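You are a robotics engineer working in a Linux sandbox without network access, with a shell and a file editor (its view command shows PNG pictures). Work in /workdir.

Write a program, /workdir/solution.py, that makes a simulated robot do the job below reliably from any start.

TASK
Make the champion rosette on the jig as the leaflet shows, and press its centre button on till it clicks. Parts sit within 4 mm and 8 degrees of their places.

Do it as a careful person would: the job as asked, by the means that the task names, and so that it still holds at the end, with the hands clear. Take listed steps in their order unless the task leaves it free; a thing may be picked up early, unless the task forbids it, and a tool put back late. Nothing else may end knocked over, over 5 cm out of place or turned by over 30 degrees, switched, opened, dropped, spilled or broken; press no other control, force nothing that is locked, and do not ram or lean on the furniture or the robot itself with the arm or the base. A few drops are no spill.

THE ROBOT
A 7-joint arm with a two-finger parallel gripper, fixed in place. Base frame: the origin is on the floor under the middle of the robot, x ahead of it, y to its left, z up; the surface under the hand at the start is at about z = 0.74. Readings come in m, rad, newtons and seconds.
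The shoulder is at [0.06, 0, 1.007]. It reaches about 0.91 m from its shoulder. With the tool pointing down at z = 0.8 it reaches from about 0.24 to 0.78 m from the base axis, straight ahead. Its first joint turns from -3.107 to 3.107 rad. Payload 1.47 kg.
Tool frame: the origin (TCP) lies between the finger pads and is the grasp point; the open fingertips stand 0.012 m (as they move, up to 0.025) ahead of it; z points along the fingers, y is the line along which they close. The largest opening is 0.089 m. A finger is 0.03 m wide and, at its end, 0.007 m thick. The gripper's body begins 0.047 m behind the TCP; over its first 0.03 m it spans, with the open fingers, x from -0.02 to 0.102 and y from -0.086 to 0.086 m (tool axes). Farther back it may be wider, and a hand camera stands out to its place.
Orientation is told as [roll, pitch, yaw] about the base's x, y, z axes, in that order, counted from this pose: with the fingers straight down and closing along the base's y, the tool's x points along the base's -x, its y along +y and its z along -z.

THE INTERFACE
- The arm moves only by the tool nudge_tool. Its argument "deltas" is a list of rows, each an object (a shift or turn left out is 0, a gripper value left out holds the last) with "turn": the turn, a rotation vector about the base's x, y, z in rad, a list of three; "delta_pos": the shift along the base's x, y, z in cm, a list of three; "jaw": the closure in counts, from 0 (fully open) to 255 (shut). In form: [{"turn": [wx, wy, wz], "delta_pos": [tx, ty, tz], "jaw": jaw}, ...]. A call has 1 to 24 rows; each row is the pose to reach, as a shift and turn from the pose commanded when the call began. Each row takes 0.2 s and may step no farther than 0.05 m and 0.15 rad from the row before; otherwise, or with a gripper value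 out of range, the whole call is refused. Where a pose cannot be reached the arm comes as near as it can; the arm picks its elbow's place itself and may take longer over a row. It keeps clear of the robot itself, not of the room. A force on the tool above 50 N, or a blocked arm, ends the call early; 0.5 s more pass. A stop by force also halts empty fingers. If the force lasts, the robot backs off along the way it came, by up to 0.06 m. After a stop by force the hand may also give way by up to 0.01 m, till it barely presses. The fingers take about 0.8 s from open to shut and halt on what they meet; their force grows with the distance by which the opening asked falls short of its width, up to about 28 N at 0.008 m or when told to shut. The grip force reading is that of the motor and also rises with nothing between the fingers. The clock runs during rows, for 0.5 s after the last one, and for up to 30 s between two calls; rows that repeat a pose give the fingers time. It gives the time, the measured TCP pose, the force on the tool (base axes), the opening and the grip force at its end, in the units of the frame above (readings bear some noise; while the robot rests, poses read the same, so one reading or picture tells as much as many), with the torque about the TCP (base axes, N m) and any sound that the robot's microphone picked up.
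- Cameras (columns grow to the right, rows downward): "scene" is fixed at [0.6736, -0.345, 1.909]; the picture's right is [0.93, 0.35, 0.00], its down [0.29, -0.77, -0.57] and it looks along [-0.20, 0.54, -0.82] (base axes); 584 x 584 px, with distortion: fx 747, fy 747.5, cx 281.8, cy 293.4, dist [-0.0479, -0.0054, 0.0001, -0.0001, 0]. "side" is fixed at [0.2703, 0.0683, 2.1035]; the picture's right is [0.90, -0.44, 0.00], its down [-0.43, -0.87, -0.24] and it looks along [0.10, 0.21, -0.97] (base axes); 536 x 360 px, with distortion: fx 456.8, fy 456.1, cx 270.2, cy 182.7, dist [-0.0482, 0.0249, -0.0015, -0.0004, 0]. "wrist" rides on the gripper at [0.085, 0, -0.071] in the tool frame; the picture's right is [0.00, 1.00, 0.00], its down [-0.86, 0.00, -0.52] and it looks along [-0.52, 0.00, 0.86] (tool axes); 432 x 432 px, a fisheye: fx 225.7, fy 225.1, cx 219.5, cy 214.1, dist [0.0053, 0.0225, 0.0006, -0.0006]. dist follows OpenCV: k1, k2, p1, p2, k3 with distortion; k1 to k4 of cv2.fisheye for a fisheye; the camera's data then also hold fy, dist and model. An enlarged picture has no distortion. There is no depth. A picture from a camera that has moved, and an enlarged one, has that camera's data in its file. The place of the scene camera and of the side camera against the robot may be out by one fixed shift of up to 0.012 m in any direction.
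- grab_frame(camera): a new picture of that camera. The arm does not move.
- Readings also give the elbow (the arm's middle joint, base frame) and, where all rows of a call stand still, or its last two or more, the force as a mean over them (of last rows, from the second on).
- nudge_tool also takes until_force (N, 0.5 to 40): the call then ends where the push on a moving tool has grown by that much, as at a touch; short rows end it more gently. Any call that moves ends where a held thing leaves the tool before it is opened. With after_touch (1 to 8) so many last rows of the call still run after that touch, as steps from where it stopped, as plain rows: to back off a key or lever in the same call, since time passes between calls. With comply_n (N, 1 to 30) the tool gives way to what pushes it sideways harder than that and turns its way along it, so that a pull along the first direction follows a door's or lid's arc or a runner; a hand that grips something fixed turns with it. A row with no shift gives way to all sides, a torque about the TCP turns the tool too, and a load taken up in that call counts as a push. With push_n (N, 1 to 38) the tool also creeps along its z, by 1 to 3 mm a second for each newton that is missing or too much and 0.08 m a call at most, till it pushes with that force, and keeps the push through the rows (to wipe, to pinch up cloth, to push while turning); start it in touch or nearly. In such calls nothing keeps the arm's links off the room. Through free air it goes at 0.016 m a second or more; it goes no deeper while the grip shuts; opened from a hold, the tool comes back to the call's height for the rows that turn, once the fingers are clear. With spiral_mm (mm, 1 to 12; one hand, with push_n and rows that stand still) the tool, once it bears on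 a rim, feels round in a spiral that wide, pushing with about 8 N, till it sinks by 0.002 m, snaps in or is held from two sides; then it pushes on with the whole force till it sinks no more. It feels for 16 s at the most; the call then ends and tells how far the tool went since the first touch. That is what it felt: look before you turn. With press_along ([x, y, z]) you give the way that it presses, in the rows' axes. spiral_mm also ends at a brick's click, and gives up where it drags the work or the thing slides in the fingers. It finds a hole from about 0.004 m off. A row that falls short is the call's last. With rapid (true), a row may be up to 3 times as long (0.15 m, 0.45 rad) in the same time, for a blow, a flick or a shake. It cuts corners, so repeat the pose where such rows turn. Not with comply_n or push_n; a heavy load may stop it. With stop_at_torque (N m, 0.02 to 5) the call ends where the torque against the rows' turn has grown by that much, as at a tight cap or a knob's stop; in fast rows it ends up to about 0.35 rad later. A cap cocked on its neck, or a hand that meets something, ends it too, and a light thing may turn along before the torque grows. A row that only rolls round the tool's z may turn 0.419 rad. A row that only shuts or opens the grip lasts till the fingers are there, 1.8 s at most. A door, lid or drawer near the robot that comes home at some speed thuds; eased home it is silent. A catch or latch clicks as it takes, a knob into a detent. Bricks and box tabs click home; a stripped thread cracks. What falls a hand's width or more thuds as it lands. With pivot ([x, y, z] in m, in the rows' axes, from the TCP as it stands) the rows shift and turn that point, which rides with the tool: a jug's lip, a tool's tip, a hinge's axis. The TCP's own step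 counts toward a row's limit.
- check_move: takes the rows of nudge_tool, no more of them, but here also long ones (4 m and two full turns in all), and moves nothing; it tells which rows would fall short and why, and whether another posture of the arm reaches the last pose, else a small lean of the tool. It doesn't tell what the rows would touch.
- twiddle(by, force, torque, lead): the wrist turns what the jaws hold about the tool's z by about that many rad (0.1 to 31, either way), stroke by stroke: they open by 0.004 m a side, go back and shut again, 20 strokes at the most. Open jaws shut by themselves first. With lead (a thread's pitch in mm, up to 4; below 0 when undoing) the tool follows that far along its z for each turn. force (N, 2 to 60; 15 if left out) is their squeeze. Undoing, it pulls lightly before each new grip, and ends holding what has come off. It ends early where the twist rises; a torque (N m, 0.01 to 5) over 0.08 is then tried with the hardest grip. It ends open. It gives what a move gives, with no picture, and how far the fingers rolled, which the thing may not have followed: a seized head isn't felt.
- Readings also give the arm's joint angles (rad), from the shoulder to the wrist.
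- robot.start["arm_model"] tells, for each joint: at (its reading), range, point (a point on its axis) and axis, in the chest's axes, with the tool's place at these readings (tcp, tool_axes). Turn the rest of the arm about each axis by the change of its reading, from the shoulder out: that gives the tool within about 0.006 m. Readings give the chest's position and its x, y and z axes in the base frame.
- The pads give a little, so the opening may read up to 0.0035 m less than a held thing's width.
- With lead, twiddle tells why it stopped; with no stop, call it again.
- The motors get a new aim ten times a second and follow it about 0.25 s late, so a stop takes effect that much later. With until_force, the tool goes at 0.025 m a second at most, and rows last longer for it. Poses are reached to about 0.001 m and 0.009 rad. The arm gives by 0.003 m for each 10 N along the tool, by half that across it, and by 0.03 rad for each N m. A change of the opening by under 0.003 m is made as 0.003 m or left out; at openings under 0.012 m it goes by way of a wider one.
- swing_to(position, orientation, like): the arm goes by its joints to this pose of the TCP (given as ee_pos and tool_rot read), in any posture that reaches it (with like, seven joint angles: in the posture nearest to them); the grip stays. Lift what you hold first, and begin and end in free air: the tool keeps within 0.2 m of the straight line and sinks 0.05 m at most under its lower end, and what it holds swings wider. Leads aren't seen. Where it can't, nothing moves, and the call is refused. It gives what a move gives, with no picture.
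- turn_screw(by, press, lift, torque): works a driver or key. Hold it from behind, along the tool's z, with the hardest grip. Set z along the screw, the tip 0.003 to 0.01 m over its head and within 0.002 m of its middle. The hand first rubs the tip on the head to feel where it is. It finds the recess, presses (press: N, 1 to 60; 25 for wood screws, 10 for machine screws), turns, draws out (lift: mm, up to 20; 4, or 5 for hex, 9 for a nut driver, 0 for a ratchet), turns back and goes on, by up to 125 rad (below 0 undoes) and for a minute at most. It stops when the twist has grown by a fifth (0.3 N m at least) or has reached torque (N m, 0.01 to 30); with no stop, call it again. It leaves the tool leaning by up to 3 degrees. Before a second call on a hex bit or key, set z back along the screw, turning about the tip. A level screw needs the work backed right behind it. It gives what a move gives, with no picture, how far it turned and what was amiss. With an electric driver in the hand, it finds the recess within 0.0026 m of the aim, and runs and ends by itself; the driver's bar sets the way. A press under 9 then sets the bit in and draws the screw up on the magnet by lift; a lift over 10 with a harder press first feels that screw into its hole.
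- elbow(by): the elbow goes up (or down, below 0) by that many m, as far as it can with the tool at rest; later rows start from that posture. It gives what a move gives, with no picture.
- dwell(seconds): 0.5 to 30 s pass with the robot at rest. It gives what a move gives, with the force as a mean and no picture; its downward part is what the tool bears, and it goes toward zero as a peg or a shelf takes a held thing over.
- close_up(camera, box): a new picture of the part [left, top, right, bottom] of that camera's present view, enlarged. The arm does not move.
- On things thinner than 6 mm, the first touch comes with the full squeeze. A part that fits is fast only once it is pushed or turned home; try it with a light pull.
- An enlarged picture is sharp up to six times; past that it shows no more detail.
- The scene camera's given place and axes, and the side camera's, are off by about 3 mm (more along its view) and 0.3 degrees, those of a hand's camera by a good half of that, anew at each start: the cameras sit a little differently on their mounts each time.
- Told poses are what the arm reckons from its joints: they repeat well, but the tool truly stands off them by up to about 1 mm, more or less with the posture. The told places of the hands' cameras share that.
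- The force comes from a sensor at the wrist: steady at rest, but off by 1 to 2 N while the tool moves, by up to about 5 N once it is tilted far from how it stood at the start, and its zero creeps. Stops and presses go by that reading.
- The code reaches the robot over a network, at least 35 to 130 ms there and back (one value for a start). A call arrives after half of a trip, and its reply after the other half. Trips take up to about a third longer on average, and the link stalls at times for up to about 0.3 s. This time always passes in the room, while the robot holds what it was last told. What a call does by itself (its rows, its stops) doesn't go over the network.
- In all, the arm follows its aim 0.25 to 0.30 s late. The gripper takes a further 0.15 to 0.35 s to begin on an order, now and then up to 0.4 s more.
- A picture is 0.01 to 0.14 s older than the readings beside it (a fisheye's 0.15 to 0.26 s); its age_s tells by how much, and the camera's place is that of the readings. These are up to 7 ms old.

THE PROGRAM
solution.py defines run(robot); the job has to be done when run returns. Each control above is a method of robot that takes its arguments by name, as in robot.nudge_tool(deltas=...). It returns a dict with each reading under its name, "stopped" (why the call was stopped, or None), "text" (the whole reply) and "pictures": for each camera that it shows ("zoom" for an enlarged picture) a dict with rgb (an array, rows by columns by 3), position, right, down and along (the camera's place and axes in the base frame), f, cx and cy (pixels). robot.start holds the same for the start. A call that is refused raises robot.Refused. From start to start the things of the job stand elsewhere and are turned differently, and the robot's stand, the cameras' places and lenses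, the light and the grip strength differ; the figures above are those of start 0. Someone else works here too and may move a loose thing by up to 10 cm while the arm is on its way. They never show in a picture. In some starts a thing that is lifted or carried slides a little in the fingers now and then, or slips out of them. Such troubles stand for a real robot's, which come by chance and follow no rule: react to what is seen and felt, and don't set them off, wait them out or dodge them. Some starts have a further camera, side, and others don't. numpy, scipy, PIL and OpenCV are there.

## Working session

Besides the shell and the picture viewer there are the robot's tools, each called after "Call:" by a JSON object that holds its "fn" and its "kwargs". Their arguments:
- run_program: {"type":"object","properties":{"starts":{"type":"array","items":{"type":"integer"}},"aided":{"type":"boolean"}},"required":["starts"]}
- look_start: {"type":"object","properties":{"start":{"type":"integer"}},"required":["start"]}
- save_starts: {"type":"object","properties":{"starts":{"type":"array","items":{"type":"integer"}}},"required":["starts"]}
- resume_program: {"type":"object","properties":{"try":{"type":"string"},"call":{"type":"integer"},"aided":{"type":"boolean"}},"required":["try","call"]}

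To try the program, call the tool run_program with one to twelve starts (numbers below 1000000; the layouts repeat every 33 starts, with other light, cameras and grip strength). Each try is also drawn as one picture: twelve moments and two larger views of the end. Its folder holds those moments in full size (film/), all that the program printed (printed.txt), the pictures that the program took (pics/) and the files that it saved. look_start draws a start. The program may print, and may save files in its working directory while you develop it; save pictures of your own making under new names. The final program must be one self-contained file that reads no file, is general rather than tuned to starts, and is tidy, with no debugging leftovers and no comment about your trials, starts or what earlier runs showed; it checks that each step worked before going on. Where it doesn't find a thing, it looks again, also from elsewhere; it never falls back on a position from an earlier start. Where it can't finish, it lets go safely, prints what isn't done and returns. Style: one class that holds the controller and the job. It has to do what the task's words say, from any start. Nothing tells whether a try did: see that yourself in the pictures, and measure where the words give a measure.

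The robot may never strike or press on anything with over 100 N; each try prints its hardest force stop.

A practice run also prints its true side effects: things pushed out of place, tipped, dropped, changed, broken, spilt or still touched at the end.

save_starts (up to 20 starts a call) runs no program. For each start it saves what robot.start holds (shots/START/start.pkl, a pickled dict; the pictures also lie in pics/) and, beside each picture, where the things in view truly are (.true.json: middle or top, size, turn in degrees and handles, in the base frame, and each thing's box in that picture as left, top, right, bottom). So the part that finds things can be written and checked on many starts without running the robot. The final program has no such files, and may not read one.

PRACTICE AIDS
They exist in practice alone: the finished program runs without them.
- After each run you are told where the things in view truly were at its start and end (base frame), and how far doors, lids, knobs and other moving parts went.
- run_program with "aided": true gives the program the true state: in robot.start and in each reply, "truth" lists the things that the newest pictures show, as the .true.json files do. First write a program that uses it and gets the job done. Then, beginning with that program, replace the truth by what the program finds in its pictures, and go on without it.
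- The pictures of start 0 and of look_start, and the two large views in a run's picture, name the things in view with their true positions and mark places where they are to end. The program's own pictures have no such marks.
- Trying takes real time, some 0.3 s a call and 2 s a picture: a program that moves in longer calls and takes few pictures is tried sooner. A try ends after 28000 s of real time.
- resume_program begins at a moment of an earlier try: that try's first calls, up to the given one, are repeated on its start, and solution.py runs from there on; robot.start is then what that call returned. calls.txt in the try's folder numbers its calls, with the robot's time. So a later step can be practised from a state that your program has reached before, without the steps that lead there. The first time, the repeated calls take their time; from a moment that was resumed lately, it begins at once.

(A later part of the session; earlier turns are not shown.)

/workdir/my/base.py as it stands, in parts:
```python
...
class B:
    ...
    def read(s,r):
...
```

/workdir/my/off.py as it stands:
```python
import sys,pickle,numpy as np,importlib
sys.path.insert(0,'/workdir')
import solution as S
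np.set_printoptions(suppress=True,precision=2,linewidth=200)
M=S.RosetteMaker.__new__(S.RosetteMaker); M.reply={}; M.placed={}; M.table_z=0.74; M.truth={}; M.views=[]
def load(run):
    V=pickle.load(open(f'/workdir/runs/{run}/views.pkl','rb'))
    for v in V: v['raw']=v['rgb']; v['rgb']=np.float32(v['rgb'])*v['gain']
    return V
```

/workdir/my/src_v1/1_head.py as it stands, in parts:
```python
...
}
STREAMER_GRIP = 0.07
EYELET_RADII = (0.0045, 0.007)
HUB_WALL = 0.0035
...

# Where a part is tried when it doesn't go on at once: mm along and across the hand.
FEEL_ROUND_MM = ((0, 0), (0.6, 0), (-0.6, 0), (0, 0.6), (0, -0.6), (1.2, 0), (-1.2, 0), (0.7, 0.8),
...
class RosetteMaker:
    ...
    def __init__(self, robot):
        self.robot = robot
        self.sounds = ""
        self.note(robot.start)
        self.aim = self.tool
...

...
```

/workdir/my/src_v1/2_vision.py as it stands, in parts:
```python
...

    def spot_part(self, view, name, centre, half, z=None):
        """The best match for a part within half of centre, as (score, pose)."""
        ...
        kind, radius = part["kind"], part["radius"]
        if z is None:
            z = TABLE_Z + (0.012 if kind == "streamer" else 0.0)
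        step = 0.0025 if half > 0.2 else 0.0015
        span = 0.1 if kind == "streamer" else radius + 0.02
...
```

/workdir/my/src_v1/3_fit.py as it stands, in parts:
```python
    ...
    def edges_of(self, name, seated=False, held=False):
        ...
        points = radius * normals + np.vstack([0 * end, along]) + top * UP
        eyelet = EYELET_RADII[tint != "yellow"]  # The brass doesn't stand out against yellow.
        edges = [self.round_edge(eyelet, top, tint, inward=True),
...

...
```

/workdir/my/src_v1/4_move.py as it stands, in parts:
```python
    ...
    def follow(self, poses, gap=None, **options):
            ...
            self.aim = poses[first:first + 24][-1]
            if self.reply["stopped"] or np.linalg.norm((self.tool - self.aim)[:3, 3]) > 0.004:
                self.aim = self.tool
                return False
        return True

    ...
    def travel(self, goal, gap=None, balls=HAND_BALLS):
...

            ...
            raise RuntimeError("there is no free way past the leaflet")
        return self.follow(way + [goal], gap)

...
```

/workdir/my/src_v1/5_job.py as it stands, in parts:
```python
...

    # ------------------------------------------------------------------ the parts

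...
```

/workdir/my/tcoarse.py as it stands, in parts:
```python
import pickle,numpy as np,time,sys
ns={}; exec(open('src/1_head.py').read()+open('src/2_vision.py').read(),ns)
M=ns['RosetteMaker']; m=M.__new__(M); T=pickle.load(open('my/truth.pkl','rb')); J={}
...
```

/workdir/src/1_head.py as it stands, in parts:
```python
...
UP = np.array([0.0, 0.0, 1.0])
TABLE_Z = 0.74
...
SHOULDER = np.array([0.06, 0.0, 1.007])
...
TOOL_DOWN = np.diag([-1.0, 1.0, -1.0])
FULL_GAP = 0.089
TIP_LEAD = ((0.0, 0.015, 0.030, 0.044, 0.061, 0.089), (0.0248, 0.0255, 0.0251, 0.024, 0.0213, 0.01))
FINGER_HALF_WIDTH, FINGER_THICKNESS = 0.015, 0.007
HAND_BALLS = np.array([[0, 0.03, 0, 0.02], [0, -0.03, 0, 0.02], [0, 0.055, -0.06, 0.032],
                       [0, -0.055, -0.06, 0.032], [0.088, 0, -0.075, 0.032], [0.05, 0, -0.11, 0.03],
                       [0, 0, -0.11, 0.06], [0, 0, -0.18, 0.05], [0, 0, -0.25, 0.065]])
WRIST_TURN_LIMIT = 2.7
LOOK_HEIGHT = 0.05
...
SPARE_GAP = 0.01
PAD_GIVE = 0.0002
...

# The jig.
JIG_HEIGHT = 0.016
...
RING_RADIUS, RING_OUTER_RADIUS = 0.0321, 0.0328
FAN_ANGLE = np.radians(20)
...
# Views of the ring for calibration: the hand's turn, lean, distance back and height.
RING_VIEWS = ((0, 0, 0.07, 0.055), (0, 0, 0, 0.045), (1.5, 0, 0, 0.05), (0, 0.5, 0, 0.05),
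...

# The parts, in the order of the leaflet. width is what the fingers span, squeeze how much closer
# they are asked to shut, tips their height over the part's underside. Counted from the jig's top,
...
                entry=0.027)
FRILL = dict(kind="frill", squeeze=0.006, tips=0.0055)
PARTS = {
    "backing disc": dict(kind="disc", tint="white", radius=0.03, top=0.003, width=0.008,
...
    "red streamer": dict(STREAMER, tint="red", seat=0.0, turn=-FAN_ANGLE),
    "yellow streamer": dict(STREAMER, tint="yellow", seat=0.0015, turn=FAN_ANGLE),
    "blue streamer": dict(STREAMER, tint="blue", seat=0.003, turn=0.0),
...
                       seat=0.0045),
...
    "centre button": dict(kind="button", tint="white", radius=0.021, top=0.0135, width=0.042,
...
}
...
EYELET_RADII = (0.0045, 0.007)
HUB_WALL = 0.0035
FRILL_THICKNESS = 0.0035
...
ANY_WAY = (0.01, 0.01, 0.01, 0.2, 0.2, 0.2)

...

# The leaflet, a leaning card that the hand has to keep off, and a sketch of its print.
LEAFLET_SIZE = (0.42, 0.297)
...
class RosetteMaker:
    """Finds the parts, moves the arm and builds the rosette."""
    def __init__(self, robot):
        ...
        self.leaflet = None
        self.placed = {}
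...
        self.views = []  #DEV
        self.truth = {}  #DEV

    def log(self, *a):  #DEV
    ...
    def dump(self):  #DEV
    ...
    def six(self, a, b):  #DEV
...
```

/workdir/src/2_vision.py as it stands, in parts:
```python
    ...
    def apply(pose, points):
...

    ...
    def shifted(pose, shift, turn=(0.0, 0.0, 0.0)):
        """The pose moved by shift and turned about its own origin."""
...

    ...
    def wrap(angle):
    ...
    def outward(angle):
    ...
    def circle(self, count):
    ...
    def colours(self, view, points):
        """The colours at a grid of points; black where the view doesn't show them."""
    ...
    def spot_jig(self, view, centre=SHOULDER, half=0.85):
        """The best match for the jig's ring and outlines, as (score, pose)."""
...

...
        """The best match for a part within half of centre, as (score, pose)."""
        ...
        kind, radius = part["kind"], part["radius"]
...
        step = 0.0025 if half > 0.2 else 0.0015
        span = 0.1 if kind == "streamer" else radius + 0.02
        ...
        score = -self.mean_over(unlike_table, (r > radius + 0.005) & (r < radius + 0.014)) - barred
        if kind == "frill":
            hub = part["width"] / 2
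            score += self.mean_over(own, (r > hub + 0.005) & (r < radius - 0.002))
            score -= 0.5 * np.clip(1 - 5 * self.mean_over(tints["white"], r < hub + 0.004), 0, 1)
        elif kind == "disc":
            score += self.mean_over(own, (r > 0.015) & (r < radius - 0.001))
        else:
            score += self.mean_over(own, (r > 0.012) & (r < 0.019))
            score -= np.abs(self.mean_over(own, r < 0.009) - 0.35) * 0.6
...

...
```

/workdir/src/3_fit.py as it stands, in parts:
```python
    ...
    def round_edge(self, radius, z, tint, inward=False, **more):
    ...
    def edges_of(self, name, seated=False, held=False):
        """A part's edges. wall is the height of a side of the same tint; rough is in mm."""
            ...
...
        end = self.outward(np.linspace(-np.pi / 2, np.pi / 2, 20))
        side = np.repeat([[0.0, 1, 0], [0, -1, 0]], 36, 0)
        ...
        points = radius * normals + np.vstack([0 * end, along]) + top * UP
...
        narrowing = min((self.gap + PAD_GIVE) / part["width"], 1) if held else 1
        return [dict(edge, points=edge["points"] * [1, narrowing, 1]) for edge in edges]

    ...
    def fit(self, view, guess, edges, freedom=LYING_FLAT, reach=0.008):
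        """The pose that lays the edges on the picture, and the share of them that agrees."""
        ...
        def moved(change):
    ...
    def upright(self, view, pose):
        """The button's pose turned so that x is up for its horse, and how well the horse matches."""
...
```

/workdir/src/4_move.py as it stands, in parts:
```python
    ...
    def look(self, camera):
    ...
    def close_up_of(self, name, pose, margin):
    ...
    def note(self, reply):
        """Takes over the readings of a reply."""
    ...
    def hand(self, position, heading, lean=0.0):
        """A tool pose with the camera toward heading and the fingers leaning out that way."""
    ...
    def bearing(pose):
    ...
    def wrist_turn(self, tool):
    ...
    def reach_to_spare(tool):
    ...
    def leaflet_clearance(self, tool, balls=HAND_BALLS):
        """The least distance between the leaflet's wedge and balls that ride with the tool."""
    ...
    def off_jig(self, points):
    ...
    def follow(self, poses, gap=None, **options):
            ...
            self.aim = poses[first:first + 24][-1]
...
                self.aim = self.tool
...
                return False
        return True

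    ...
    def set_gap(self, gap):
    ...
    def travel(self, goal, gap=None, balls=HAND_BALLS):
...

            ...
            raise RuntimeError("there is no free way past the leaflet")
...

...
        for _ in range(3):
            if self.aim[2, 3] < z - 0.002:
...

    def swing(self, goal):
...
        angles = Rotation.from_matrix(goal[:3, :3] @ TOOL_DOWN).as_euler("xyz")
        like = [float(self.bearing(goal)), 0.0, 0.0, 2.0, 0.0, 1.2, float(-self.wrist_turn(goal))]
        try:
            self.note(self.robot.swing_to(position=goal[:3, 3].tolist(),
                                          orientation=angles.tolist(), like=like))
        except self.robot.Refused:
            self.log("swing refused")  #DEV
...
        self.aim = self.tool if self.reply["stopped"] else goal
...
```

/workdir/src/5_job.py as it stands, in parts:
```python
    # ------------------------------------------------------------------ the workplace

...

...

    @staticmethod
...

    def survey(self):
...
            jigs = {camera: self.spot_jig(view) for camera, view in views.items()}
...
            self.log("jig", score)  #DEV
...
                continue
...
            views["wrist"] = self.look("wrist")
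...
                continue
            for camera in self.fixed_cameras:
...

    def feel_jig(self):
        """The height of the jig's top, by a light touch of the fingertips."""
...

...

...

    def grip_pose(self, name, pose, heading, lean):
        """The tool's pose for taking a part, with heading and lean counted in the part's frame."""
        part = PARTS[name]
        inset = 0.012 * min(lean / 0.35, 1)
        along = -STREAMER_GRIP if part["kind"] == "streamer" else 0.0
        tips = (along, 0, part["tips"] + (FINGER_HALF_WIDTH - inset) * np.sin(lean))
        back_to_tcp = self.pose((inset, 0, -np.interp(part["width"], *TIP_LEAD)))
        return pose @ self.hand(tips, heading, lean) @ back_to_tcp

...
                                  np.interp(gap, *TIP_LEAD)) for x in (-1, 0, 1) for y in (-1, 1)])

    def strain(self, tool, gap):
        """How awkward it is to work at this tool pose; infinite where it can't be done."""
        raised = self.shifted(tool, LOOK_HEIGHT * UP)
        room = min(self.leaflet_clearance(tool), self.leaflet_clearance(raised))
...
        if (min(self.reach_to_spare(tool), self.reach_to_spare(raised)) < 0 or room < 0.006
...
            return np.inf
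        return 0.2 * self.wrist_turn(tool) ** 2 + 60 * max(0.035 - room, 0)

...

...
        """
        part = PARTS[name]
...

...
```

View /workdir/my/t.png

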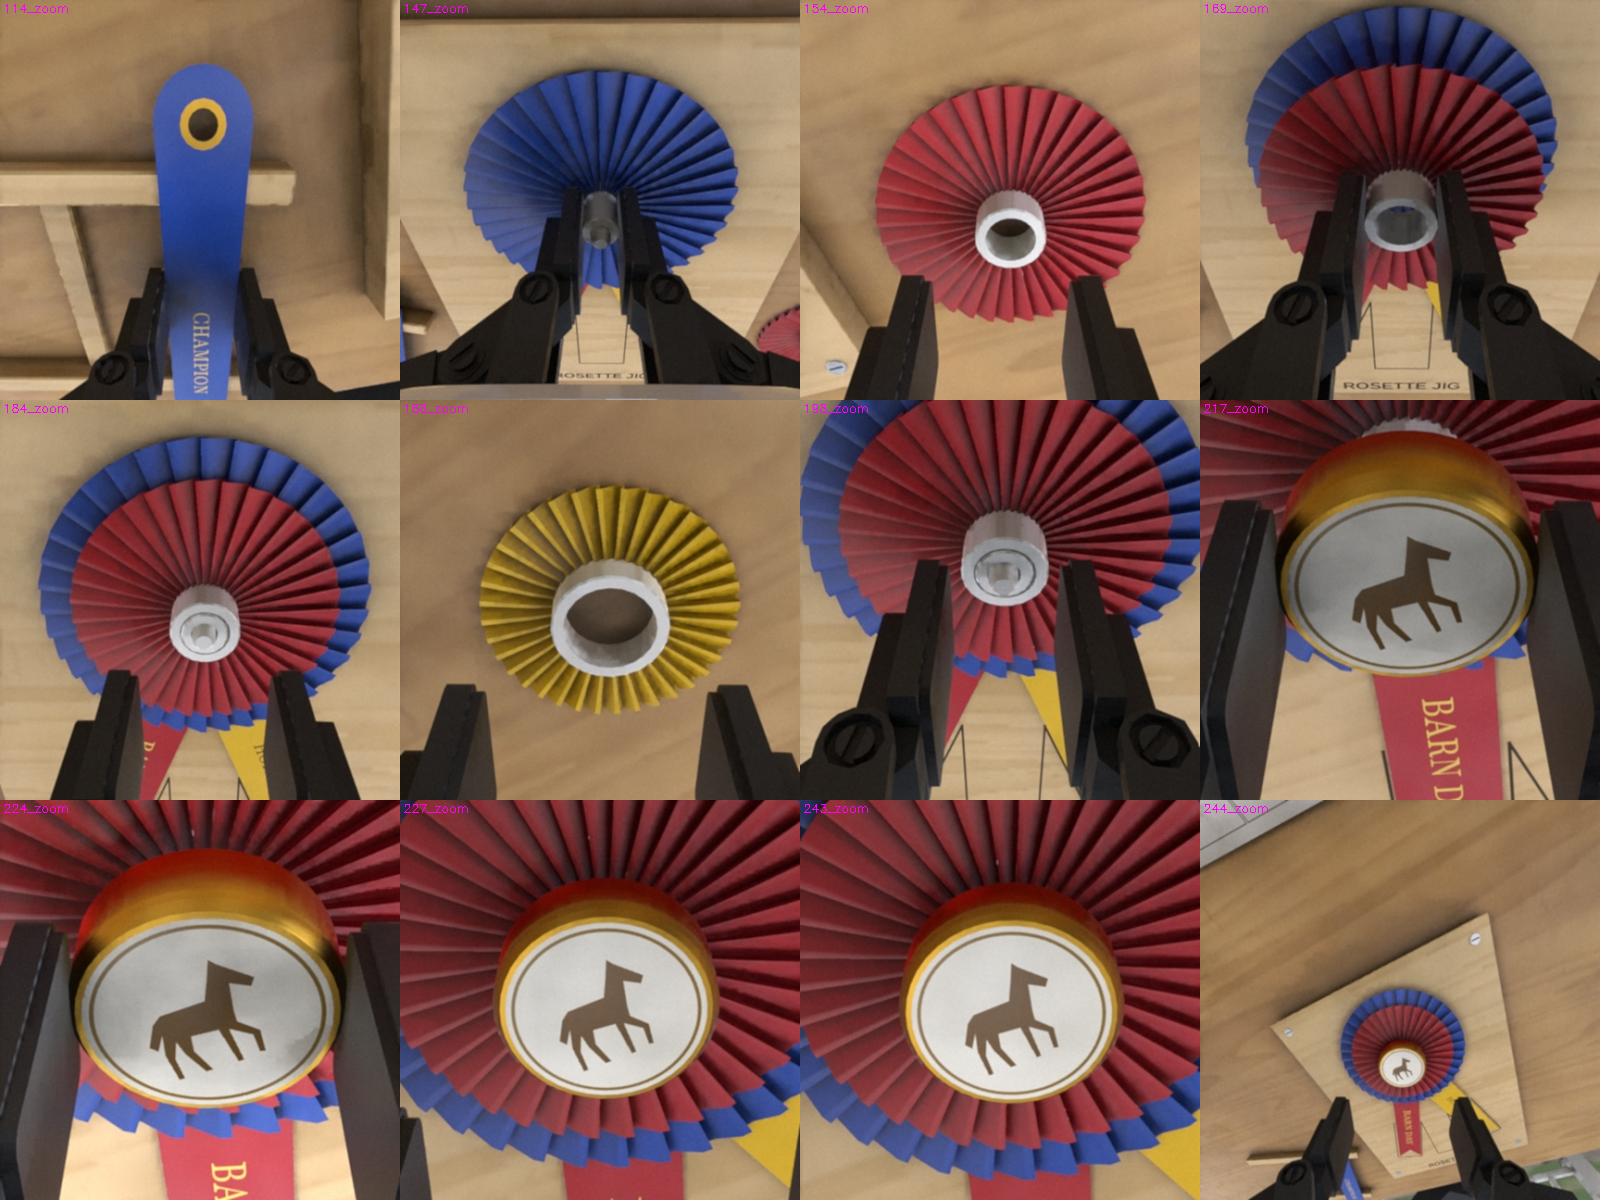

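```bash
cd /workdir && cp -r src my/src_v1 && python3 - <<'E'
s=open('src/1_head.py').read()
old=s[s.index("# The parts, in the order"):s.index("STREAMER_GRIP")]
new='''# The parts, in the order of the leaflet. width is what the fingers span, squeeze how much closer
# they are asked to shut, tips their height over the part's underside. Counted from the jig's top,
# the underside meets what it goes onto at entry and comes to rest at seat.
STREAMER = dict(kind="streamer", radius=0.015, top=0.0015, width=0.03, squeeze=0.006, tips=-0.007,
                entry=0.027)
FRILL = dict(kind="frill", squeeze=0.006, tips=0.0055)
PARTS = {
    "backing disc": dict(kind="disc", tint="white", radius=0.03, top=0.003, width=0.008,
                         squeeze=0.004, tips=0.007, entry=0.0, seat=-0.003),
    "red streamer": dict(STREAMER, tint="red", seat=0.0, turn=-FAN_ANGLE),
    "yellow streamer": dict(STREAMER, tint="yellow", seat=0.0015, turn=FAN_ANGLE),
    "blue streamer": dict(STREAMER, tint="blue", seat=0.003, turn=0.0),
    "blue frill": dict(FRILL, tint="blue", radius=0.06, top=0.0185, width=0.016, entry=0.027,
                       seat=0.0045),
    "red frill": dict(FRILL, tint="red", radius=0.048, top=0.015, width=0.024, entry=0.023,
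                      seat=0.0078),
    "yellow frill": dict(FRILL, tint="yellow", radius=0.036, top=0.0115, width=0.032, entry=0.023,
                         seat=0.011),
    "centre button": dict(kind="button", tint="white", radius=0.021, top=0.0135, width=0.042,
                          squeeze=0.004, tips=0.0035, entry=0.0235, seat=0.0185, turn=0.0),
}
'''
s=s.replace(old,new)
old=s[s.index("# Where a part is tried"):s.index("# The leaflet, a leaning")]
s=s.replace(old,'''# What counts as seen, and as being in its place.
LEAST_MATCH, LEAST_SHARE = 0.35, 0.7
PLACE_SLACK, TILT_SLACK, TAIL_SLACK = 0.003, np.radians(4.5), np.radians(1.3)
ATTEMPTS = 8

''')
s=s.replace("FAN_ANGLE = np.radians(20)\n","FAN_ANGLE = np.radians(20)\nFREE_SPOT = (-0.07, 0.076, 0.0)\n")
s=s.replace("STREAMER_GRIP = 0.07\n","STREAMER_GRIP, STREAMER_TAIL = 0.07, 0.125\nREST_HEIGHT = 0.012\n")
s=s.replace("LOOK_HEIGHT = 0.05\n","LOOK_HEIGHT = 0.05\nCARRY_HEIGHT = 0.04\n")
s=s.replace('''        self.sounds = ""\n''','')
s=s.replace("        self.placed = {}\n","        self.placed = {}\n        self.clicked = False\n        self.held = self.hold = self.source = None\n")
open('src/1_head.py','w').write(s)

s=open('src/2_vision.py').read()
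s=s.replace("def spot_part(self, view, name, centre, half, z=None):","def spot_part(self, view, name, centre, half):")
s=s.replace('''        if z is None:
            z = TABLE_Z + (0.012 if kind == "streamer" else 0.0)
''','''        z = self.table_z + (REST_HEIGHT if kind == "streamer" else 0.0)
''')
open('src/2_vision.py','w').write(s)

s=open('src/3_fit.py').read()
old=s[s.index('''        if kind == "frill":\n            hub = part["width"] / 2\n            return'''):s.index("        end = self.outward(np.linspace(-np.pi / 2")]
s=s.replace(old,'''        if kind == "frill":
            hub = part["width"] / 2
            edges = [self.round_edge(hub - 0.0001, top - 0.0004, "white", wall=np.nan),
                     self.round_edge(radius - 0.0001, FRILL_THICKNESS / 2, tint, rough=1.0)]
            if not seated:
                edges.append(self.round_edge(hub - HUB_WALL, top, "white", inward=True))
            return edges
''')
old=s[s.index("        eyelet = EYELET_RADII"):s.index("        narrowing = min(")]
s=s.replace(old,'''        edges = [dict(points=points, normals=normals, tint=tint, wall=top)]
        if not seated:
            # Brass doesn't stand out against yellow: there only the eyelet's hole shows.
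            edges.append(self.round_edge(EYELET_RADII[tint != "yellow"], top, tint, inward=True))
''')
open('src/3_fit.py','w').write(s)

s=open('src/4_move.py').read()
s=s.replace('''            if self.reply["stopped"] or np.linalg.norm((self.tool - self.aim)[:3, 3]) > 0.004:
                self.aim = self.tool
                return False
''','''            short = np.linalg.norm((self.tool - self.aim)[:3, 3])
            if self.reply["stopped"] or short > 0.002 or "push_n" in options:
                self.aim = self.tool
            if self.reply["stopped"] or short > 0.006:
                return False
''')
old=s[s.index("        return self.follow(way + [goal], gap)"):]
s=s.replace(old,'''        if not self.follow(way + [goal], gap):
            raise RuntimeError(self.reply["stopped"] or "the arm fell short")

    def rise_to(self, z, step=0.02):
        """Goes straight up to z. A stop, as when a load comes off the fingers, doesn't end it."""
        for _ in range(3):
            if self.aim[2, 3] < z - 0.002:
                self.move(self.shifted(self.aim, (z - self.aim[2, 3]) * UP), step)

    def swing(self, goal):
        """Goes to the goal by the joints, into a posture with the elbow up. True if it did."""
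        angles = Rotation.from_matrix(goal[:3, :3] @ TOOL_DOWN).as_euler("xyz")
        like = [float(self.bearing(goal)), 0.0, 0.0, 2.0, 0.0, 1.2, float(-self.wrist_turn(goal))]
        try:
            self.note(self.robot.swing_to(position=goal[:3, 3].tolist(),
                                          orientation=angles.tolist(), like=like))
        except self.robot.Refused:
            self.log("swing refused")  #DEV
            return self.follow(self.arc(self.aim, goal, 0.0) + [goal])
        self.aim = self.tool if self.reply["stopped"] else goal
        self.log("swing", np.array(self.reply["joint angles"]))  #DEV
        return not self.reply["stopped"]

''')
open('src/4_move.py','w').write(s)

s=open('src/5_job.py').read()
calib=s[s.index("    def feel_jig"):s.index("    # ------------------------------------------------------------------ the parts")]
s='''    # ------------------------------------------------------------------ the workplace

    def go_to_lookout(self, bearing):
        """Goes well above the work, to where the wrist camera sees the table that way."""
        place = SHOULDER * [1, 1, 0] + 0.48 * self.outward(bearing) + (TABLE_Z + 0.3) * UP
        goal = self.hand(place, bearing, 0.9)
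        if self.leaflet is not None:
            self.travel(goal, FULL_GAP)
        elif not self.swing(goal):
            raise RuntimeError("the arm was stopped on its way to a lookout")

    def views_around(self, bearing):
        """Yields sets of pictures: first as the arm stands, then from one lookout after another."""
        yield {camera: self.look(camera) for camera in self.fixed_cameras}
        for turn in (0.0, -0.5, 0.5, 1.0, -1.0):
            self.go_to_lookout(bearing + turn)
            yield {camera: self.look(camera) for camera in self.fixed_cameras + ["wrist"]}

    @staticmethod
    def best(matches):
        return max(matches, key=lambda match: match[0])

    def survey(self):
        """Finds the jig and the leaflet, and how far the fixed cameras are out."""
        for views in self.views_around(self.bearing(self.tool)):
            jigs = {camera: self.spot_jig(view) for camera, view in views.items()}
            score, jig = self.best(jigs.values())
            self.log("jig", score)  #DEV
            if score < LEAST_MATCH:
                continue
            self.go_to_lookout(self.bearing(jig))
            views["wrist"] = self.look("wrist")
            score, self.jig = self.spot_jig(views["wrist"], jig[:3, 3], 0.3)
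            self.log("jig wrist", score, self.six(jig, self.jig))  #DEV
            if score < LEAST_MATCH:
                continue
            for camera in self.fixed_cameras:
                shift = (self.jig - jigs[camera][1])[:3, 3]
                if np.linalg.norm(shift) < 0.04:
                    self.camera_shift[camera] += shift
                    views[camera]["camera"][:3, 3] += shift
            score, leaflet = self.best(map(self.spot_leaflet, views.values()))
            for f in map(self.spot_leaflet, views.values()): self.log("leaflet", f[0], self.six(leaflet, f[1]))  #DEV
            if score > 0.5:
                self.leaflet = leaflet
                return
        raise RuntimeError("the jig and its leaflet were not found")

'''+calib+'''    # ------------------------------------------------------------------ planning grips

    def grip_pose(self, name, pose, heading, lean):
        """The tool's pose for taking a part, with heading and lean counted in the part's frame."""
        part = PARTS[name]
        inset = 0.012 * min(lean / 0.35, 1)
        along = -STREAMER_GRIP if part["kind"] == "streamer" else 0.0
        tips = (along, 0, part["tips"] + (FINGER_HALF_WIDTH - inset) * np.sin(lean))
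        back_to_tcp = self.pose((inset, 0, -np.interp(part["width"], *TIP_LEAD)))
        return pose @ self.hand(tips, heading, lean) @ back_to_tcp

    def fingertips(self, tool, gap):
        return self.apply(tool, [(x * FINGER_HALF_WIDTH, y * (gap / 2 + FINGER_THICKNESS),
                                  np.interp(gap, *TIP_LEAD)) for x in (-1, 0, 1) for y in (-1, 1)])

    def strain(self, tool, gap):
        """How awkward it is to work at this tool pose; infinite where it can't be done."""
        raised = self.shifted(tool, LOOK_HEIGHT * UP)
        room = min(self.leaflet_clearance(tool), self.leaflet_clearance(raised))
        tips = self.fingertips(tool, gap)
        in_jig = (self.off_jig(tips) < 0.003) & (tips[:, 2] < self.jig[2, 3] - 0.004)
        if (min(self.reach_to_spare(tool), self.reach_to_spare(raised)) < 0 or room < 0.006
                or abs(self.wrist_turn(tool)) > WRIST_TURN_LIMIT or in_jig.any()):
            return np.inf
        return 0.2 * self.wrist_turn(tool) ** 2 + 60 * max(0.035 - room, 0)

    def goal_of(self, name, hold, spot=None):
        """The easiest way to set a part, held thus, in its place or else on a spot of the jig.

        Returns the strain and the part's pose.
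        """
        part = PARTS[name]
        grip = np.linalg.inv(hold)
        turns = np.radians(np.arange(-120, 121, 30)) - self.heading(grip)
        if spot is None:
            spot, turns = (0, 0, part["seat"]), [part["turn"]] if "turn" in part else turns
        goals = [self.jig @ self.pose(spot, turn) for turn in turns]
        strains = [self.strain(self.shifted(goal, max(-part["tips"], 0) * UP) @ grip, part["width"])
                   for goal in goals]
        return min(strains), goals[np.argmin(strains)]

    def plan_grip(self, name, pose, least_lean=0.0):
        """The tool's pose that takes a part most easily and lets it be set in its place."""
        part = PARTS[name]
        headings = [0.0] if part["kind"] == "streamer" else (
            np.radians(np.arange(-150, 151, 10)) + self.bearing(pose) - self.heading(pose))
        least, best = np.inf, None
        for lean in np.arange(least_lean, 1.1, 0.07):
            if 6 * lean > least:
                break
            for heading in headings:
                grip = self.grip_pose(name, pose, heading, lean)
                cost = 6 * lean + self.strain(grip, part["width"] + SPARE_GAP)
                if cost < least:
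                    cost += min(self.goal_of(name, np.linalg.inv(grip) @ pose)[0], 4)
                if cost < least:
                    least, best = cost, grip
        if best is None:
            raise RuntimeError(f"the {name} lies where the hand can't take it")
        return best

    # ------------------------------------------------------------------ finding parts

    def measure(self, name, guess, rises=(0.0,)):
        """A part's pose from a close-up, or None. It may lie higher than guess by any of rises."""
        held = name == self.held
        view = self.close_up_of(name, guess, 0.01 if held else 0.015)
        sight = (view["camera"] - guess)[:3, 3]
        fits = []
        for rise in rises:
            start = self.shifted(guess, sight * rise / sight[2])
            seated = not held and np.linalg.norm((start - self.jig)[:2, 3]) < PLACE_SLACK
            edges = self.edges_of(name, seated, held)
            level, level_share = self.fit(view, start, edges)
            free, free_share = self.fit(view, level, edges, ANY_WAY, 0.001)
            # The level fit is the more exact one, unless the part has clearly left that plane.
            differs = abs((free - level)[2, 3]) > 0.002 or free[:3, 2] @ level[:3, 2] < np.cos(0.05)
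            favour = 0.02 if differs and free_share > 0.88 else -0.08
            fits += [(level_share, level), (free_share + favour, free)]
            self.log("  measure", name, "held" * held, rise, level_share, self.six(start, level), free_share, self.six(level, free), self.truth.get(name, ""))  #DEV
            if self.best(fits)[0] > 0.88:
                break
        share, pose = self.best(fits)
        if PARTS[name]["kind"] == "button":
            pose, match = self.upright(view, pose)
            share = min(share, match)
        return pose if share > LEAST_SHARE else None

    def inspect(self, name, guess):
        """Goes over a place where a part may lie and measures it; None if it isn't near."""
        for _ in range(3):
            above = self.plan_grip(name, self.shifted(guess, 0.02 * UP))
            self.travel(self.shifted(above, (LOOK_HEIGHT - 0.02) * UP),
                        max(PARTS[name]["width"] + SPARE_GAP, 0.04))
            expected = guess[:3, 3]
            score, guess = self.spot_part(self.look("wrist"), name, expected, 0.15)
            self.log(" near", score, (guess[:3, 3] - expected) * 1e3)  #DEV
            if score < LEAST_MATCH / 2:
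                break
            if np.linalg.norm(guess[:3, 3] - expected) < 0.03:
                levels = self.table_z + np.array([0.0, 0.008, JIG_HEIGHT, 0.026, 0.036, 0.044])
                return self.measure(name, guess, [0.0] + [z for z in levels - guess[2, 3] if z])
        return None

    def locate(self, name, last_seen):
        """Finds a part, first where it was last seen, and measures it from just above."""
        if last_seen is not None:
            pose = self.measure(name, last_seen)
            if pose is None:
                score, guess = self.spot_part(self.look("wrist"), name, last_seen[:3, 3], 0.15)
                self.log(name, "below", score)  #DEV
                pose = self.inspect(name, guess) if score > LEAST_MATCH else None
            if pose is not None:
                return pose
        for views in self.views_around(self.bearing(self.jig)):
            score, guess = self.best(self.spot_part(view, name, self.jig[:3, 3], 0.7)
                                     for view in views.values())
            self.log(name, "spotted", score, guess[:3, 3] * 1e3)  #DEV
            try:
                pose = self.inspect(name, guess) if score > LEAST_MATCH else None
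            except RuntimeError as setback:
                print(f"Looking again: {setback}.")
                continue
            if pose is not None:
                return pose
        raise RuntimeError(f"the {name} was not found lying right side up and within reach")

    def in_place(self, name, pose):
        part = PARTS[name]
        local = np.linalg.inv(self.jig) @ pose
        askew = abs(self.wrap(self.heading(local) - part.get("turn", self.heading(local))))
        self.log(" PLACE", name, self.six(self.jig @ self.pose((0, 0, part["seat"]), part.get("turn", 0)), pose))  #DEV
        return (np.linalg.norm(local[:2, 3]) < PLACE_SLACK
                and abs(local[2, 3] - part["seat"]) < PLACE_SLACK
                and local[2, 2] > np.cos(TILT_SLACK)
                and askew < (FAN_ANGLE if part["kind"] == "streamer" else TILT_SLACK))

    # ------------------------------------------------------------------ handling parts

    def gripping(self):
        return self.reply["grasp_force"] > 1.0

    def carried(self):
        return self.tool @ self.hold

    def tool_for(self, pose, z):
        """The tool's pose that brings the held part to the pose, but at the height z."""
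        return self.shifted(pose, (z - pose[2, 3]) * UP) @ np.linalg.inv(self.hold)

    def check_hold(self):
        """Sees anew how the part sits in the fingers."""
        pose = self.measure(self.held, self.carried())
        if pose is not None:
            self.hold = np.linalg.inv(self.tool) @ pose
        if not self.gripping():
            raise RuntimeError(f"the {self.held} is not in the fingers")

    def take(self, name, pose):
        """Grips a part. A streamer off its rest is caught with the corners of the fingertips."""
        part = PARTS[name]
        flat = part["kind"] == "streamer" and abs(pose[2, 3] - self.table_z - REST_HEIGHT) > 0.002
        if flat:
            grip = self.plan_grip(name, pose @ self.pose((0, 0, -part["tips"])), 0.35)
            grip = self.shifted(grip, -0.005 * UP)
        else:
            grip = self.plan_grip(name, pose)
        self.travel(self.shifted(grip, LOOK_HEIGHT * UP), part["width"] + SPARE_GAP)
        if self.move(self.shifted(grip, 0.008 * UP), step=0.005, rest=0, until_force=4):
            self.move(grip, step=0.001 if flat else 0.002, until_force=2 if flat else 4)
        if (self.tool - grip)[2, 3] > 0.008:
            raise RuntimeError(f"the fingers met something above the {name}")
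        self.set_gap(part["width"] - part["squeeze"])
        self.log(" take gap", self.gap * 1e3, self.reply["grasp_force"], self.reply["wrist_force"], "lean", np.degrees(np.arccos(-grip[2, 2])), "turn", np.degrees(self.wrist_turn(grip)), "short", (self.tool - grip)[:3, 3] * 1e3, "flat" * bool(flat))  #DEV
        self.held, self.hold, self.source = name, np.linalg.inv(self.tool) @ pose, pose
        self.check_hold()

    def carry_over(self, pose):
        """Lifts the held part clear of the post and brings it over the pose."""
        part = PARTS[self.held]
        height = max(self.jig[2, 3] + CARRY_HEIGHT + max(-part["tips"], 0), pose[2, 3] + 0.01)
        self.rise_to(self.aim[2, 3] + height - self.carried()[2, 3], step=0.01)
        if not self.gripping():
            raise RuntimeError(f"the {self.held} did not come up with the hand")
        rim = self.apply(self.hold, part["radius"] * self.circle(8))
        self.travel(self.tool_for(pose, height),
                    balls=np.vstack([HAND_BALLS, np.column_stack([rim, np.full(8, 0.005)])]))

    def start_on(self, pose):
        """Starts the held part on what lies under the pose, feeling for the way if need be."""
        part = PARTS[self.held]
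        entry = self.jig[2, 3] + part["entry"]
        depth = min(0.006, part["entry"] - part["seat"] - 0.0005)
        for _ in range(3):
            self.check_hold()
            if self.move(self.tool_for(pose, entry + 0.005), step=0.003, until_force=3):
                self.move(self.tool_for(pose, entry - depth), step=0.001, until_force=2)
            self.log("  start", self.six(self.shifted(pose, (entry - pose[2, 3]) * UP), self.carried()), self.reply["wrist_force"])  #DEV
            if part["kind"] == "streamer":
                self.check_hold()
            elif self.carried()[2, 3] > entry - 0.6 * depth and self.gripping():
                self.follow([self.aim] * 3, push_n=8, spiral_mm=3)
                self.log("  SPIRAL", self.six(self.shifted(pose, (entry - pose[2, 3]) * UP), self.carried()), self.reply["wrist_force"], self.reply["stopped"])  #DEV
                self.move(self.shifted(self.aim, 0.002 * UP))
                self.check_hold()
            if self.carried()[2, 3] < entry - 0.0015:
                return
            self.rise_to(self.aim[2, 3] + 0.012, step=0.003)
        raise RuntimeError(f"the {self.held} would not go on")

    def lower_to(self, pose):
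        """Lowers the held part till it, or a fingertip, is down."""
        tips = self.fingertips(self.tool_for(pose, pose[2, 3]), self.gap)[:, 2].min()
        z = pose[2, 3] + max(pose[2, 3] + 0.001 - tips, -0.006)
        self.move(self.tool_for(pose, z), step=0.0015, until_force=4)
        self.log("  lowered", self.six(pose, self.carried()), self.reply["wrist_force"], bool(self.reply["stopped"]))  #DEV

    def put_on(self):
        """Sets the held part in its place; if it is held awkwardly, down on the jig instead."""
        strain, goal = self.goal_of(self.held, self.hold)
        if np.isfinite(strain):
            below = [self.jig, *self.placed.values()][-1]
            start = self.shifted(goal, (below - goal)[:3, 3] * [1, 1, 0])
            self.carry_over(start)
            self.start_on(start)
        else:
            strain, goal = self.goal_of(self.held, self.hold, FREE_SPOT)
            self.log("RELAY", strain)  #DEV
            if PARTS[self.held]["kind"] != "button" or np.isinf(strain):
                raise RuntimeError(f"the {self.held} can't be placed as it is held")
            self.carry_over(goal)
            self.check_hold()
        self.lower_to(goal)
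        self.release()
        return goal

    def release(self):
        self.held = None
        self.set_gap(self.gap + SPARE_GAP)
        self.rise_to(min(self.aim[2, 3] + LOOK_HEIGHT, self.jig[2, 3] + 0.1))

    def let_go(self):
        """Lays a held part back where it was taken, then lifts the open hand clear."""
        try:
            if self.held and self.gripping():
                self.carry_over(self.source)
                self.lower_to(self.source)
        except RuntimeError:
            if self.gripping():
                self.lower_to(self.shifted(self.carried(), (TABLE_Z - self.carried()[2, 3]) * UP))
        self.release()

    # ------------------------------------------------------------------ the job

    def assemble(self, name, last_seen=None):
        """Brings one part to its place, beginning again wherever a step fails."""
        for attempt in range(ATTEMPTS + 1):
            pose = self.locate(name, last_seen)
            if self.in_place(name, pose):
                self.placed[name] = pose
                return
            if attempt == ATTEMPTS:
                raise RuntimeError(f"the {name} could not be brought to its place")
            try:
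                self.take(name, pose)
                last_seen = self.put_on()
            except RuntimeError as setback:
                print(f"Trying the {name} again: {setback}.")
                last_seen = self.carried() if self.held and not self.gripping() else pose
                self.let_go()

    def tail_errors(self):
        """How far each streamer is turned out of its place, seen from over the tails."""
        heading = self.heading(self.jig)
        self.travel(self.hand(self.apply(self.jig, (-0.18, 0, 0.1)), heading), FULL_GAP)
        angles = np.radians(np.arange(-70, 70, 0.1))
        radii = STREAMER_TAIL + np.linspace(-0.015, 0.015, 15)[:, None, None]
        tints = self.tints(self.colours(self.look("wrist"), self.jig[:3, 3] + 0.002 * UP
                                        - radii * self.outward(heading + angles)))
        errors = {}
        for name, part in PARTS.items():
            if part["kind"] == "streamer":
                cover = gaussian_filter1d(tints[part["tint"]].mean(0), 50, mode="constant")
                if cover.max() < 0.15:
                    raise RuntimeError(f"the tail of the {name} is not to be seen")
                errors[name] = angles[cover.argmax()] - part["turn"]
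                self.log(" TAIL", name, cover.max(), np.degrees(errors[name]))  #DEV
        return errors

    def touch(self, point, heading):
        """Comes down lightly on a point with the fingers nearly shut."""
        tool = self.hand(point + TIP_LEAD[1][0] * UP, heading)
        self.travel(self.shifted(tool, (self.jig[2, 3] + 0.08 - tool[2, 3]) * UP), 0.004)
        self.move(self.shifted(tool, 0.006 * UP), step=0.005, until_force=3)
        if self.move(self.shifted(tool, -0.008 * UP), step=0.001, until_force=3):
            raise RuntimeError("the fingertips felt nothing where they came down")

    def align_streamers(self):
        """Slides each tail that is off its outline back onto it. True if any was moved."""
        for count in range(ATTEMPTS):
            name, error = max(self.tail_errors().items(), key=lambda item: abs(item[1]))
            if abs(error) < TAIL_SLACK:
                return count > 0
            streamer = self.jig @ self.pose((0, 0, 0), PARTS[name]["turn"] + error)
            self.touch(self.apply(streamer, (-STREAMER_TAIL, 0, 0.002)), self.heading(streamer))
            tool = np.linalg.inv(streamer) @ self.shifted(self.aim, -0.0015 * UP)
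            turns = np.linspace(0, -error, int(abs(error) / 0.015) + 3)
            self.follow([streamer @ self.pose((0, 0, 0), turn) @ tool for turn in (0, *turns)])
            self.rise_to(self.jig[2, 3] + 0.08)
        return True

    def press_button(self):
        """Presses on the button, harder and harder, till it clicks."""
        button = self.placed["centre button"]
        face = self.apply(button, PARTS["centre button"]["top"] * UP)
        heading = min(self.bearing(button) + np.radians(np.arange(-120, 121, 30)),
                      key=lambda h: self.strain(self.hand(face + TIP_LEAD[1][0] * UP, h), 0.0))
        self.touch(face, heading)
        z = self.tool[2, 3]  #DEV
        for force in (8, 16, 22, 28, 33, 38, 38):
            # The arm strays sideways under load; giving way to that keeps the push straight.
            give = np.multiply(self.reply["wrist_force"], [SIDE_GIVE, SIDE_GIVE, 0])
            self.follow([self.shifted(self.aim, give)] * 5, push_n=force)
            self.log("  press", force, (self.tool[2, 3] - z) * 1e3, self.reply["wrist_force"], self.reply["stopped"])  #DEV
            if any(word in (self.reply.get("heard") or "") for word in ("snap", "click")):
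                self.clicked = True
                break
        self.rise_to(self.jig[2, 3] + 0.1, step=0.01)
        self.set_gap(0.06)
        pose = self.measure("centre button", button)
        self.in_place("centre button", pose)

    def make(self):
        self.survey()
        self.calibrate()
        for name in PARTS:
            self.assemble(name)
        self.align_streamers()
        self.press_button()
        self.tail_errors()
        self.go_to_lookout(self.bearing(self.jig))
        self.log("DONE", self.clicked)  #DEV


def run(robot):
    maker = RosetteMaker(robot)  #DEV
    try: return maker.make()  #DEV
    finally: maker.dump()  #DEV
    RosetteMaker(robot).make()
'''
open('src/5_job.py','w').write(s)
s=open('src/1_head.py').read()
s=s.replace("PAD_GIVE = 0.0002\n","PAD_GIVE = 0.0002\nSIDE_GIVE = 0.0003\n")
open('src/1_head.py','w').write(s)
E
./build.sh dev
cat > my/tplan.py <<'E'
from off import *
import time
T=pickle.load(open('truth.pkl','rb')); J=pickle.load(open('jigs.pkl','rb'))
print(type(J[0]),J[0] if not isinstance(J[0],np.ndarray) else J[0].shape, T[0].keys())
E
cd my; python3 tplan.py
```

```text
1143 solution.py
<class 'tuple'> (array([[ 0.71, -0.71,  0.  ,  0.47],
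       [ 0.71,  0.71,  0.  ,  0.46],
       [ 0.  ,  0.  ,  1.  ,  0.76],
       [ 0.  ,  0.  ,  0.  ,  1.  ]]), array([[ 0.64, -0.77,  0.  ,  0.61],
       [ 0.77,  0.64,  0.  ,  0.55],
       [ 0.  ,  0.  ,  1.  ,  0.74],
       [ 0.  ,  0.  ,  0.  ,  1.  ]])) dict_keys(['backing disc', 'red streamer', 'yellow streamer', 'blue streamer', 'blue frill', 'red frill', 'yellow frill', 'centre button', 'streamer rest'])
```

```bash
cd /workdir/my && cat > tplan.py <<'E'
from off import *
import time
T=pickle.load(open('truth.pkl','rb')); J=pickle.load(open('jigs.pkl','rb'))
for s in range(33):
    M.jig,M.leaflet=J[s]; out=[]; t0=time.time()
    for n in S.PARTS:
        if n not in T[s]: out.append('   ?     '); continue
        t=T[s][n]; g=M.pose([*t['centre'][:2],t['foot_top_z'][0]],np.radians(t['yaw']+90))
        if 'str' in n: g=g@M.pose((.069,0,0))
        try:
            grip=M.plan_grip(n,g); hold=np.linalg.inv(grip)@g; st=M.goal_of(n,hold)[0]
            tag=' ' if np.isfinite(st) else ('R' if np.isfinite(M.goal_of(n,hold,S.FREE_SPOT)[0]) else 'X')
            out.append('%2.0f/%4.0f%s'%(np.degrees(np.arccos(-grip[2,2])),np.degrees(M.wrist_turn(grip)),tag))
        except RuntimeError: out.append('  FAIL  ')
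    print('%2d'%s,' '.join(out),'%.1fs'%(time.time()-t0),'r %.2f'%np.linalg.norm(M.jig[:2,3]-S.SHOULDER[:2]),'hd %.1f'%np.degrees(M.heading(M.jig)))
E
python3 tplan.py
```

```text
 0  4/   0   0/ -22   0/ -27   0/ -17   0/   0   0/   0   0/   0  16/ -20  0.1s r 0.61 hd 45.0
 1  0/   0   0/ -30   0/ -35   0/ -25   0/   0   0/   0   0/   0  40/ -20  0.1s r 0.62 hd 44.5
 2  0/   0   0/ -30   0/ -34   0/ -26   8/   0   0/   0   0/   0   0/  90  0.1s r 0.61 hd 44.5
 3  0/   0   0/ -54   0/ -57   0/ -49  nan/   0   0/   0   0/   0   0/  30  0.1s r 0.53 hd 45.0
 4  0/   0   0/ -14   0/ -20   0/  -9  nan/   0   0/   0   0/   0   0/  10  0.1s r 0.53 hd 45.0
 5 32/   0   0/ -58   0/ -61   0/ -55   0/  40   0/   0  nan/  -0  nan/  90  0.1s r 0.66 hd 44.5
 6  0/   0   0/ -68   0/ -70   0/ -65   0/   0   0/   0   0/   0  nan/ -20  0.1s r 0.54 hd 45.5
 7  8/   0   0/ -44   0/ -47   0/ -40   0/   0   0/   0  nan/   0   0/  50  0.1s r 0.62 hd 44.5
 8  0/   0   0/ -12   0/ -16   0/  -7   0/   0   0/   0   0/   0   0/ -90  0.1s r 0.59 hd 45.0
 9  0/   0   0/ -36   0/ -40   0/ -31   0/   0   0/   0  nan/   0   8/  20  0.1s r 0.62 hd 45.0
10  8/  20   0/ -46   0/ -49   0/ -42   0/   0   0/  -0   0/   0  12/ -20  0.1s r 0.62 hd 44.5
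11  0/   0   0/ -20   0/ -25   0/ -14  nan/   0   0/   0  20/   0   0/ -60  0.1s r 0.62 hd 45.5
12  0/   0   8/ -35  20/ -38   0/ -31   0/   0   0/   0   0/   0   0/  50  0.1s r 0.63 hd 45.0
13 24/   0   0/ -28   0/ -32   0/ -24   0/   0   0/   0   0/   0   0/ -20  0.1s r 0.67 hd 45.0
14 nan/   0   0/ -14   0/ -20   0/  -8   0/   0   0/   0   0/   0   0/ -70  0.1s r 0.58 hd 45.0
15  0/   0   0/ -22   0/ -28   0/ -15   0/   0   0/   0   0/   0  16/ -10  0.1s r 0.55 hd 0.0
16 28/ -20   0/ -43   0/ -46   0/ -39   0/   0   0/   0   0/   0   0/   0  0.1s r 0.64 hd 0.0
17  0/   0  nan/ -75  nan/ -77  nan/ -74   0/   0   0/   0   0/   0  nan/  20  0.1s r 0.52 hd 45.5
18  0/   0   4/ -20  12/ -24   0/ -16   0/   0   0/   0   0/   0   0/  60  0.1s r 0.69 hd 45.5
19 32/ -20   0/ -20   0/ -25   0/ -14   0/   0  32/   0   0/   0  nan/  40  0.1s r 0.64 hd 0.0
20  0/   0   0/ -47   0/ -51   0/ -43   0/   0   0/   0  nan/   0   0/  20  0.1s r 0.58 hd 45.0
21 nan/   0   0/ -60   0/ -62   0/ -57  nan/   0   0/   0  nan/   0   0/  30  0.1s r 0.63 hd 45.0
22  0/   0   0/ -51   0/ -55   0/ -47  nan/   0   0/   0   0/   0   0/  40  0.1s r 0.57 hd 45.0
23  0/   0   0/ -10   0/ -16   0/  -4   0/   0   0/   0  16/   0   0/ -30  0.1s r 0.57 hd 45.0
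24  4/  20   0/ -20   0/ -25   0/ -15   0/  -0   0/   0   0/   0   0/  50  0.1s r 0.57 hd 44.5
25  0/   0   0/ -60   0/ -62   0/ -57   0/   0   0/   0   0/   0   0/  30  0.1s r 0.55 hd 0.0
26  0/   0   0/ -35   0/ -41   0/ -29  nan/   0   0/   0   0/   0   0/  50  0.1s r 0.52 hd 45.5
27  0/   0   0/ -39   0/ -44   0/ -34   0/  -0   0/   0   4/   0   0/  60  0.1s r 0.61 hd 44.5
28 12/   0   0/ -43   0/ -47   0/ -39   0/   0   0/   0   0/   0   0/ -40  0.1s r 0.62 hd 45.0
29  0/  40   0/ -11   0/ -17   0/  -5   0/   0   0/   0   0/   0   0/ -30  0.1s r 0.52 hd 45.0
30 16/   0   0/ -49   0/ -52   0/ -45   0/   0   0/   0  nan/   0   0/  20  0.1s r 0.63 hd 45.0
31  4/   0   0/ -16   0/ -22   0/ -10   0/   0   0/   0   4/   0   0/  30  0.1s r 0.52 hd 45.5
32 nan/   0   0/ -29   0/ -33   0/ -24   0/   0  nan/   0   0/   0   4/ -20  0.1s r 0.62 hd 44.5/workdir/my/tplan.py:13: RuntimeWarning: invalid value encountered in arccos
  out.append('%2.0f/%4.0f%s'%(np.degrees(np.arccos(-grip[2,2])),np.degrees(M.wrist_turn(grip)),tag))
```

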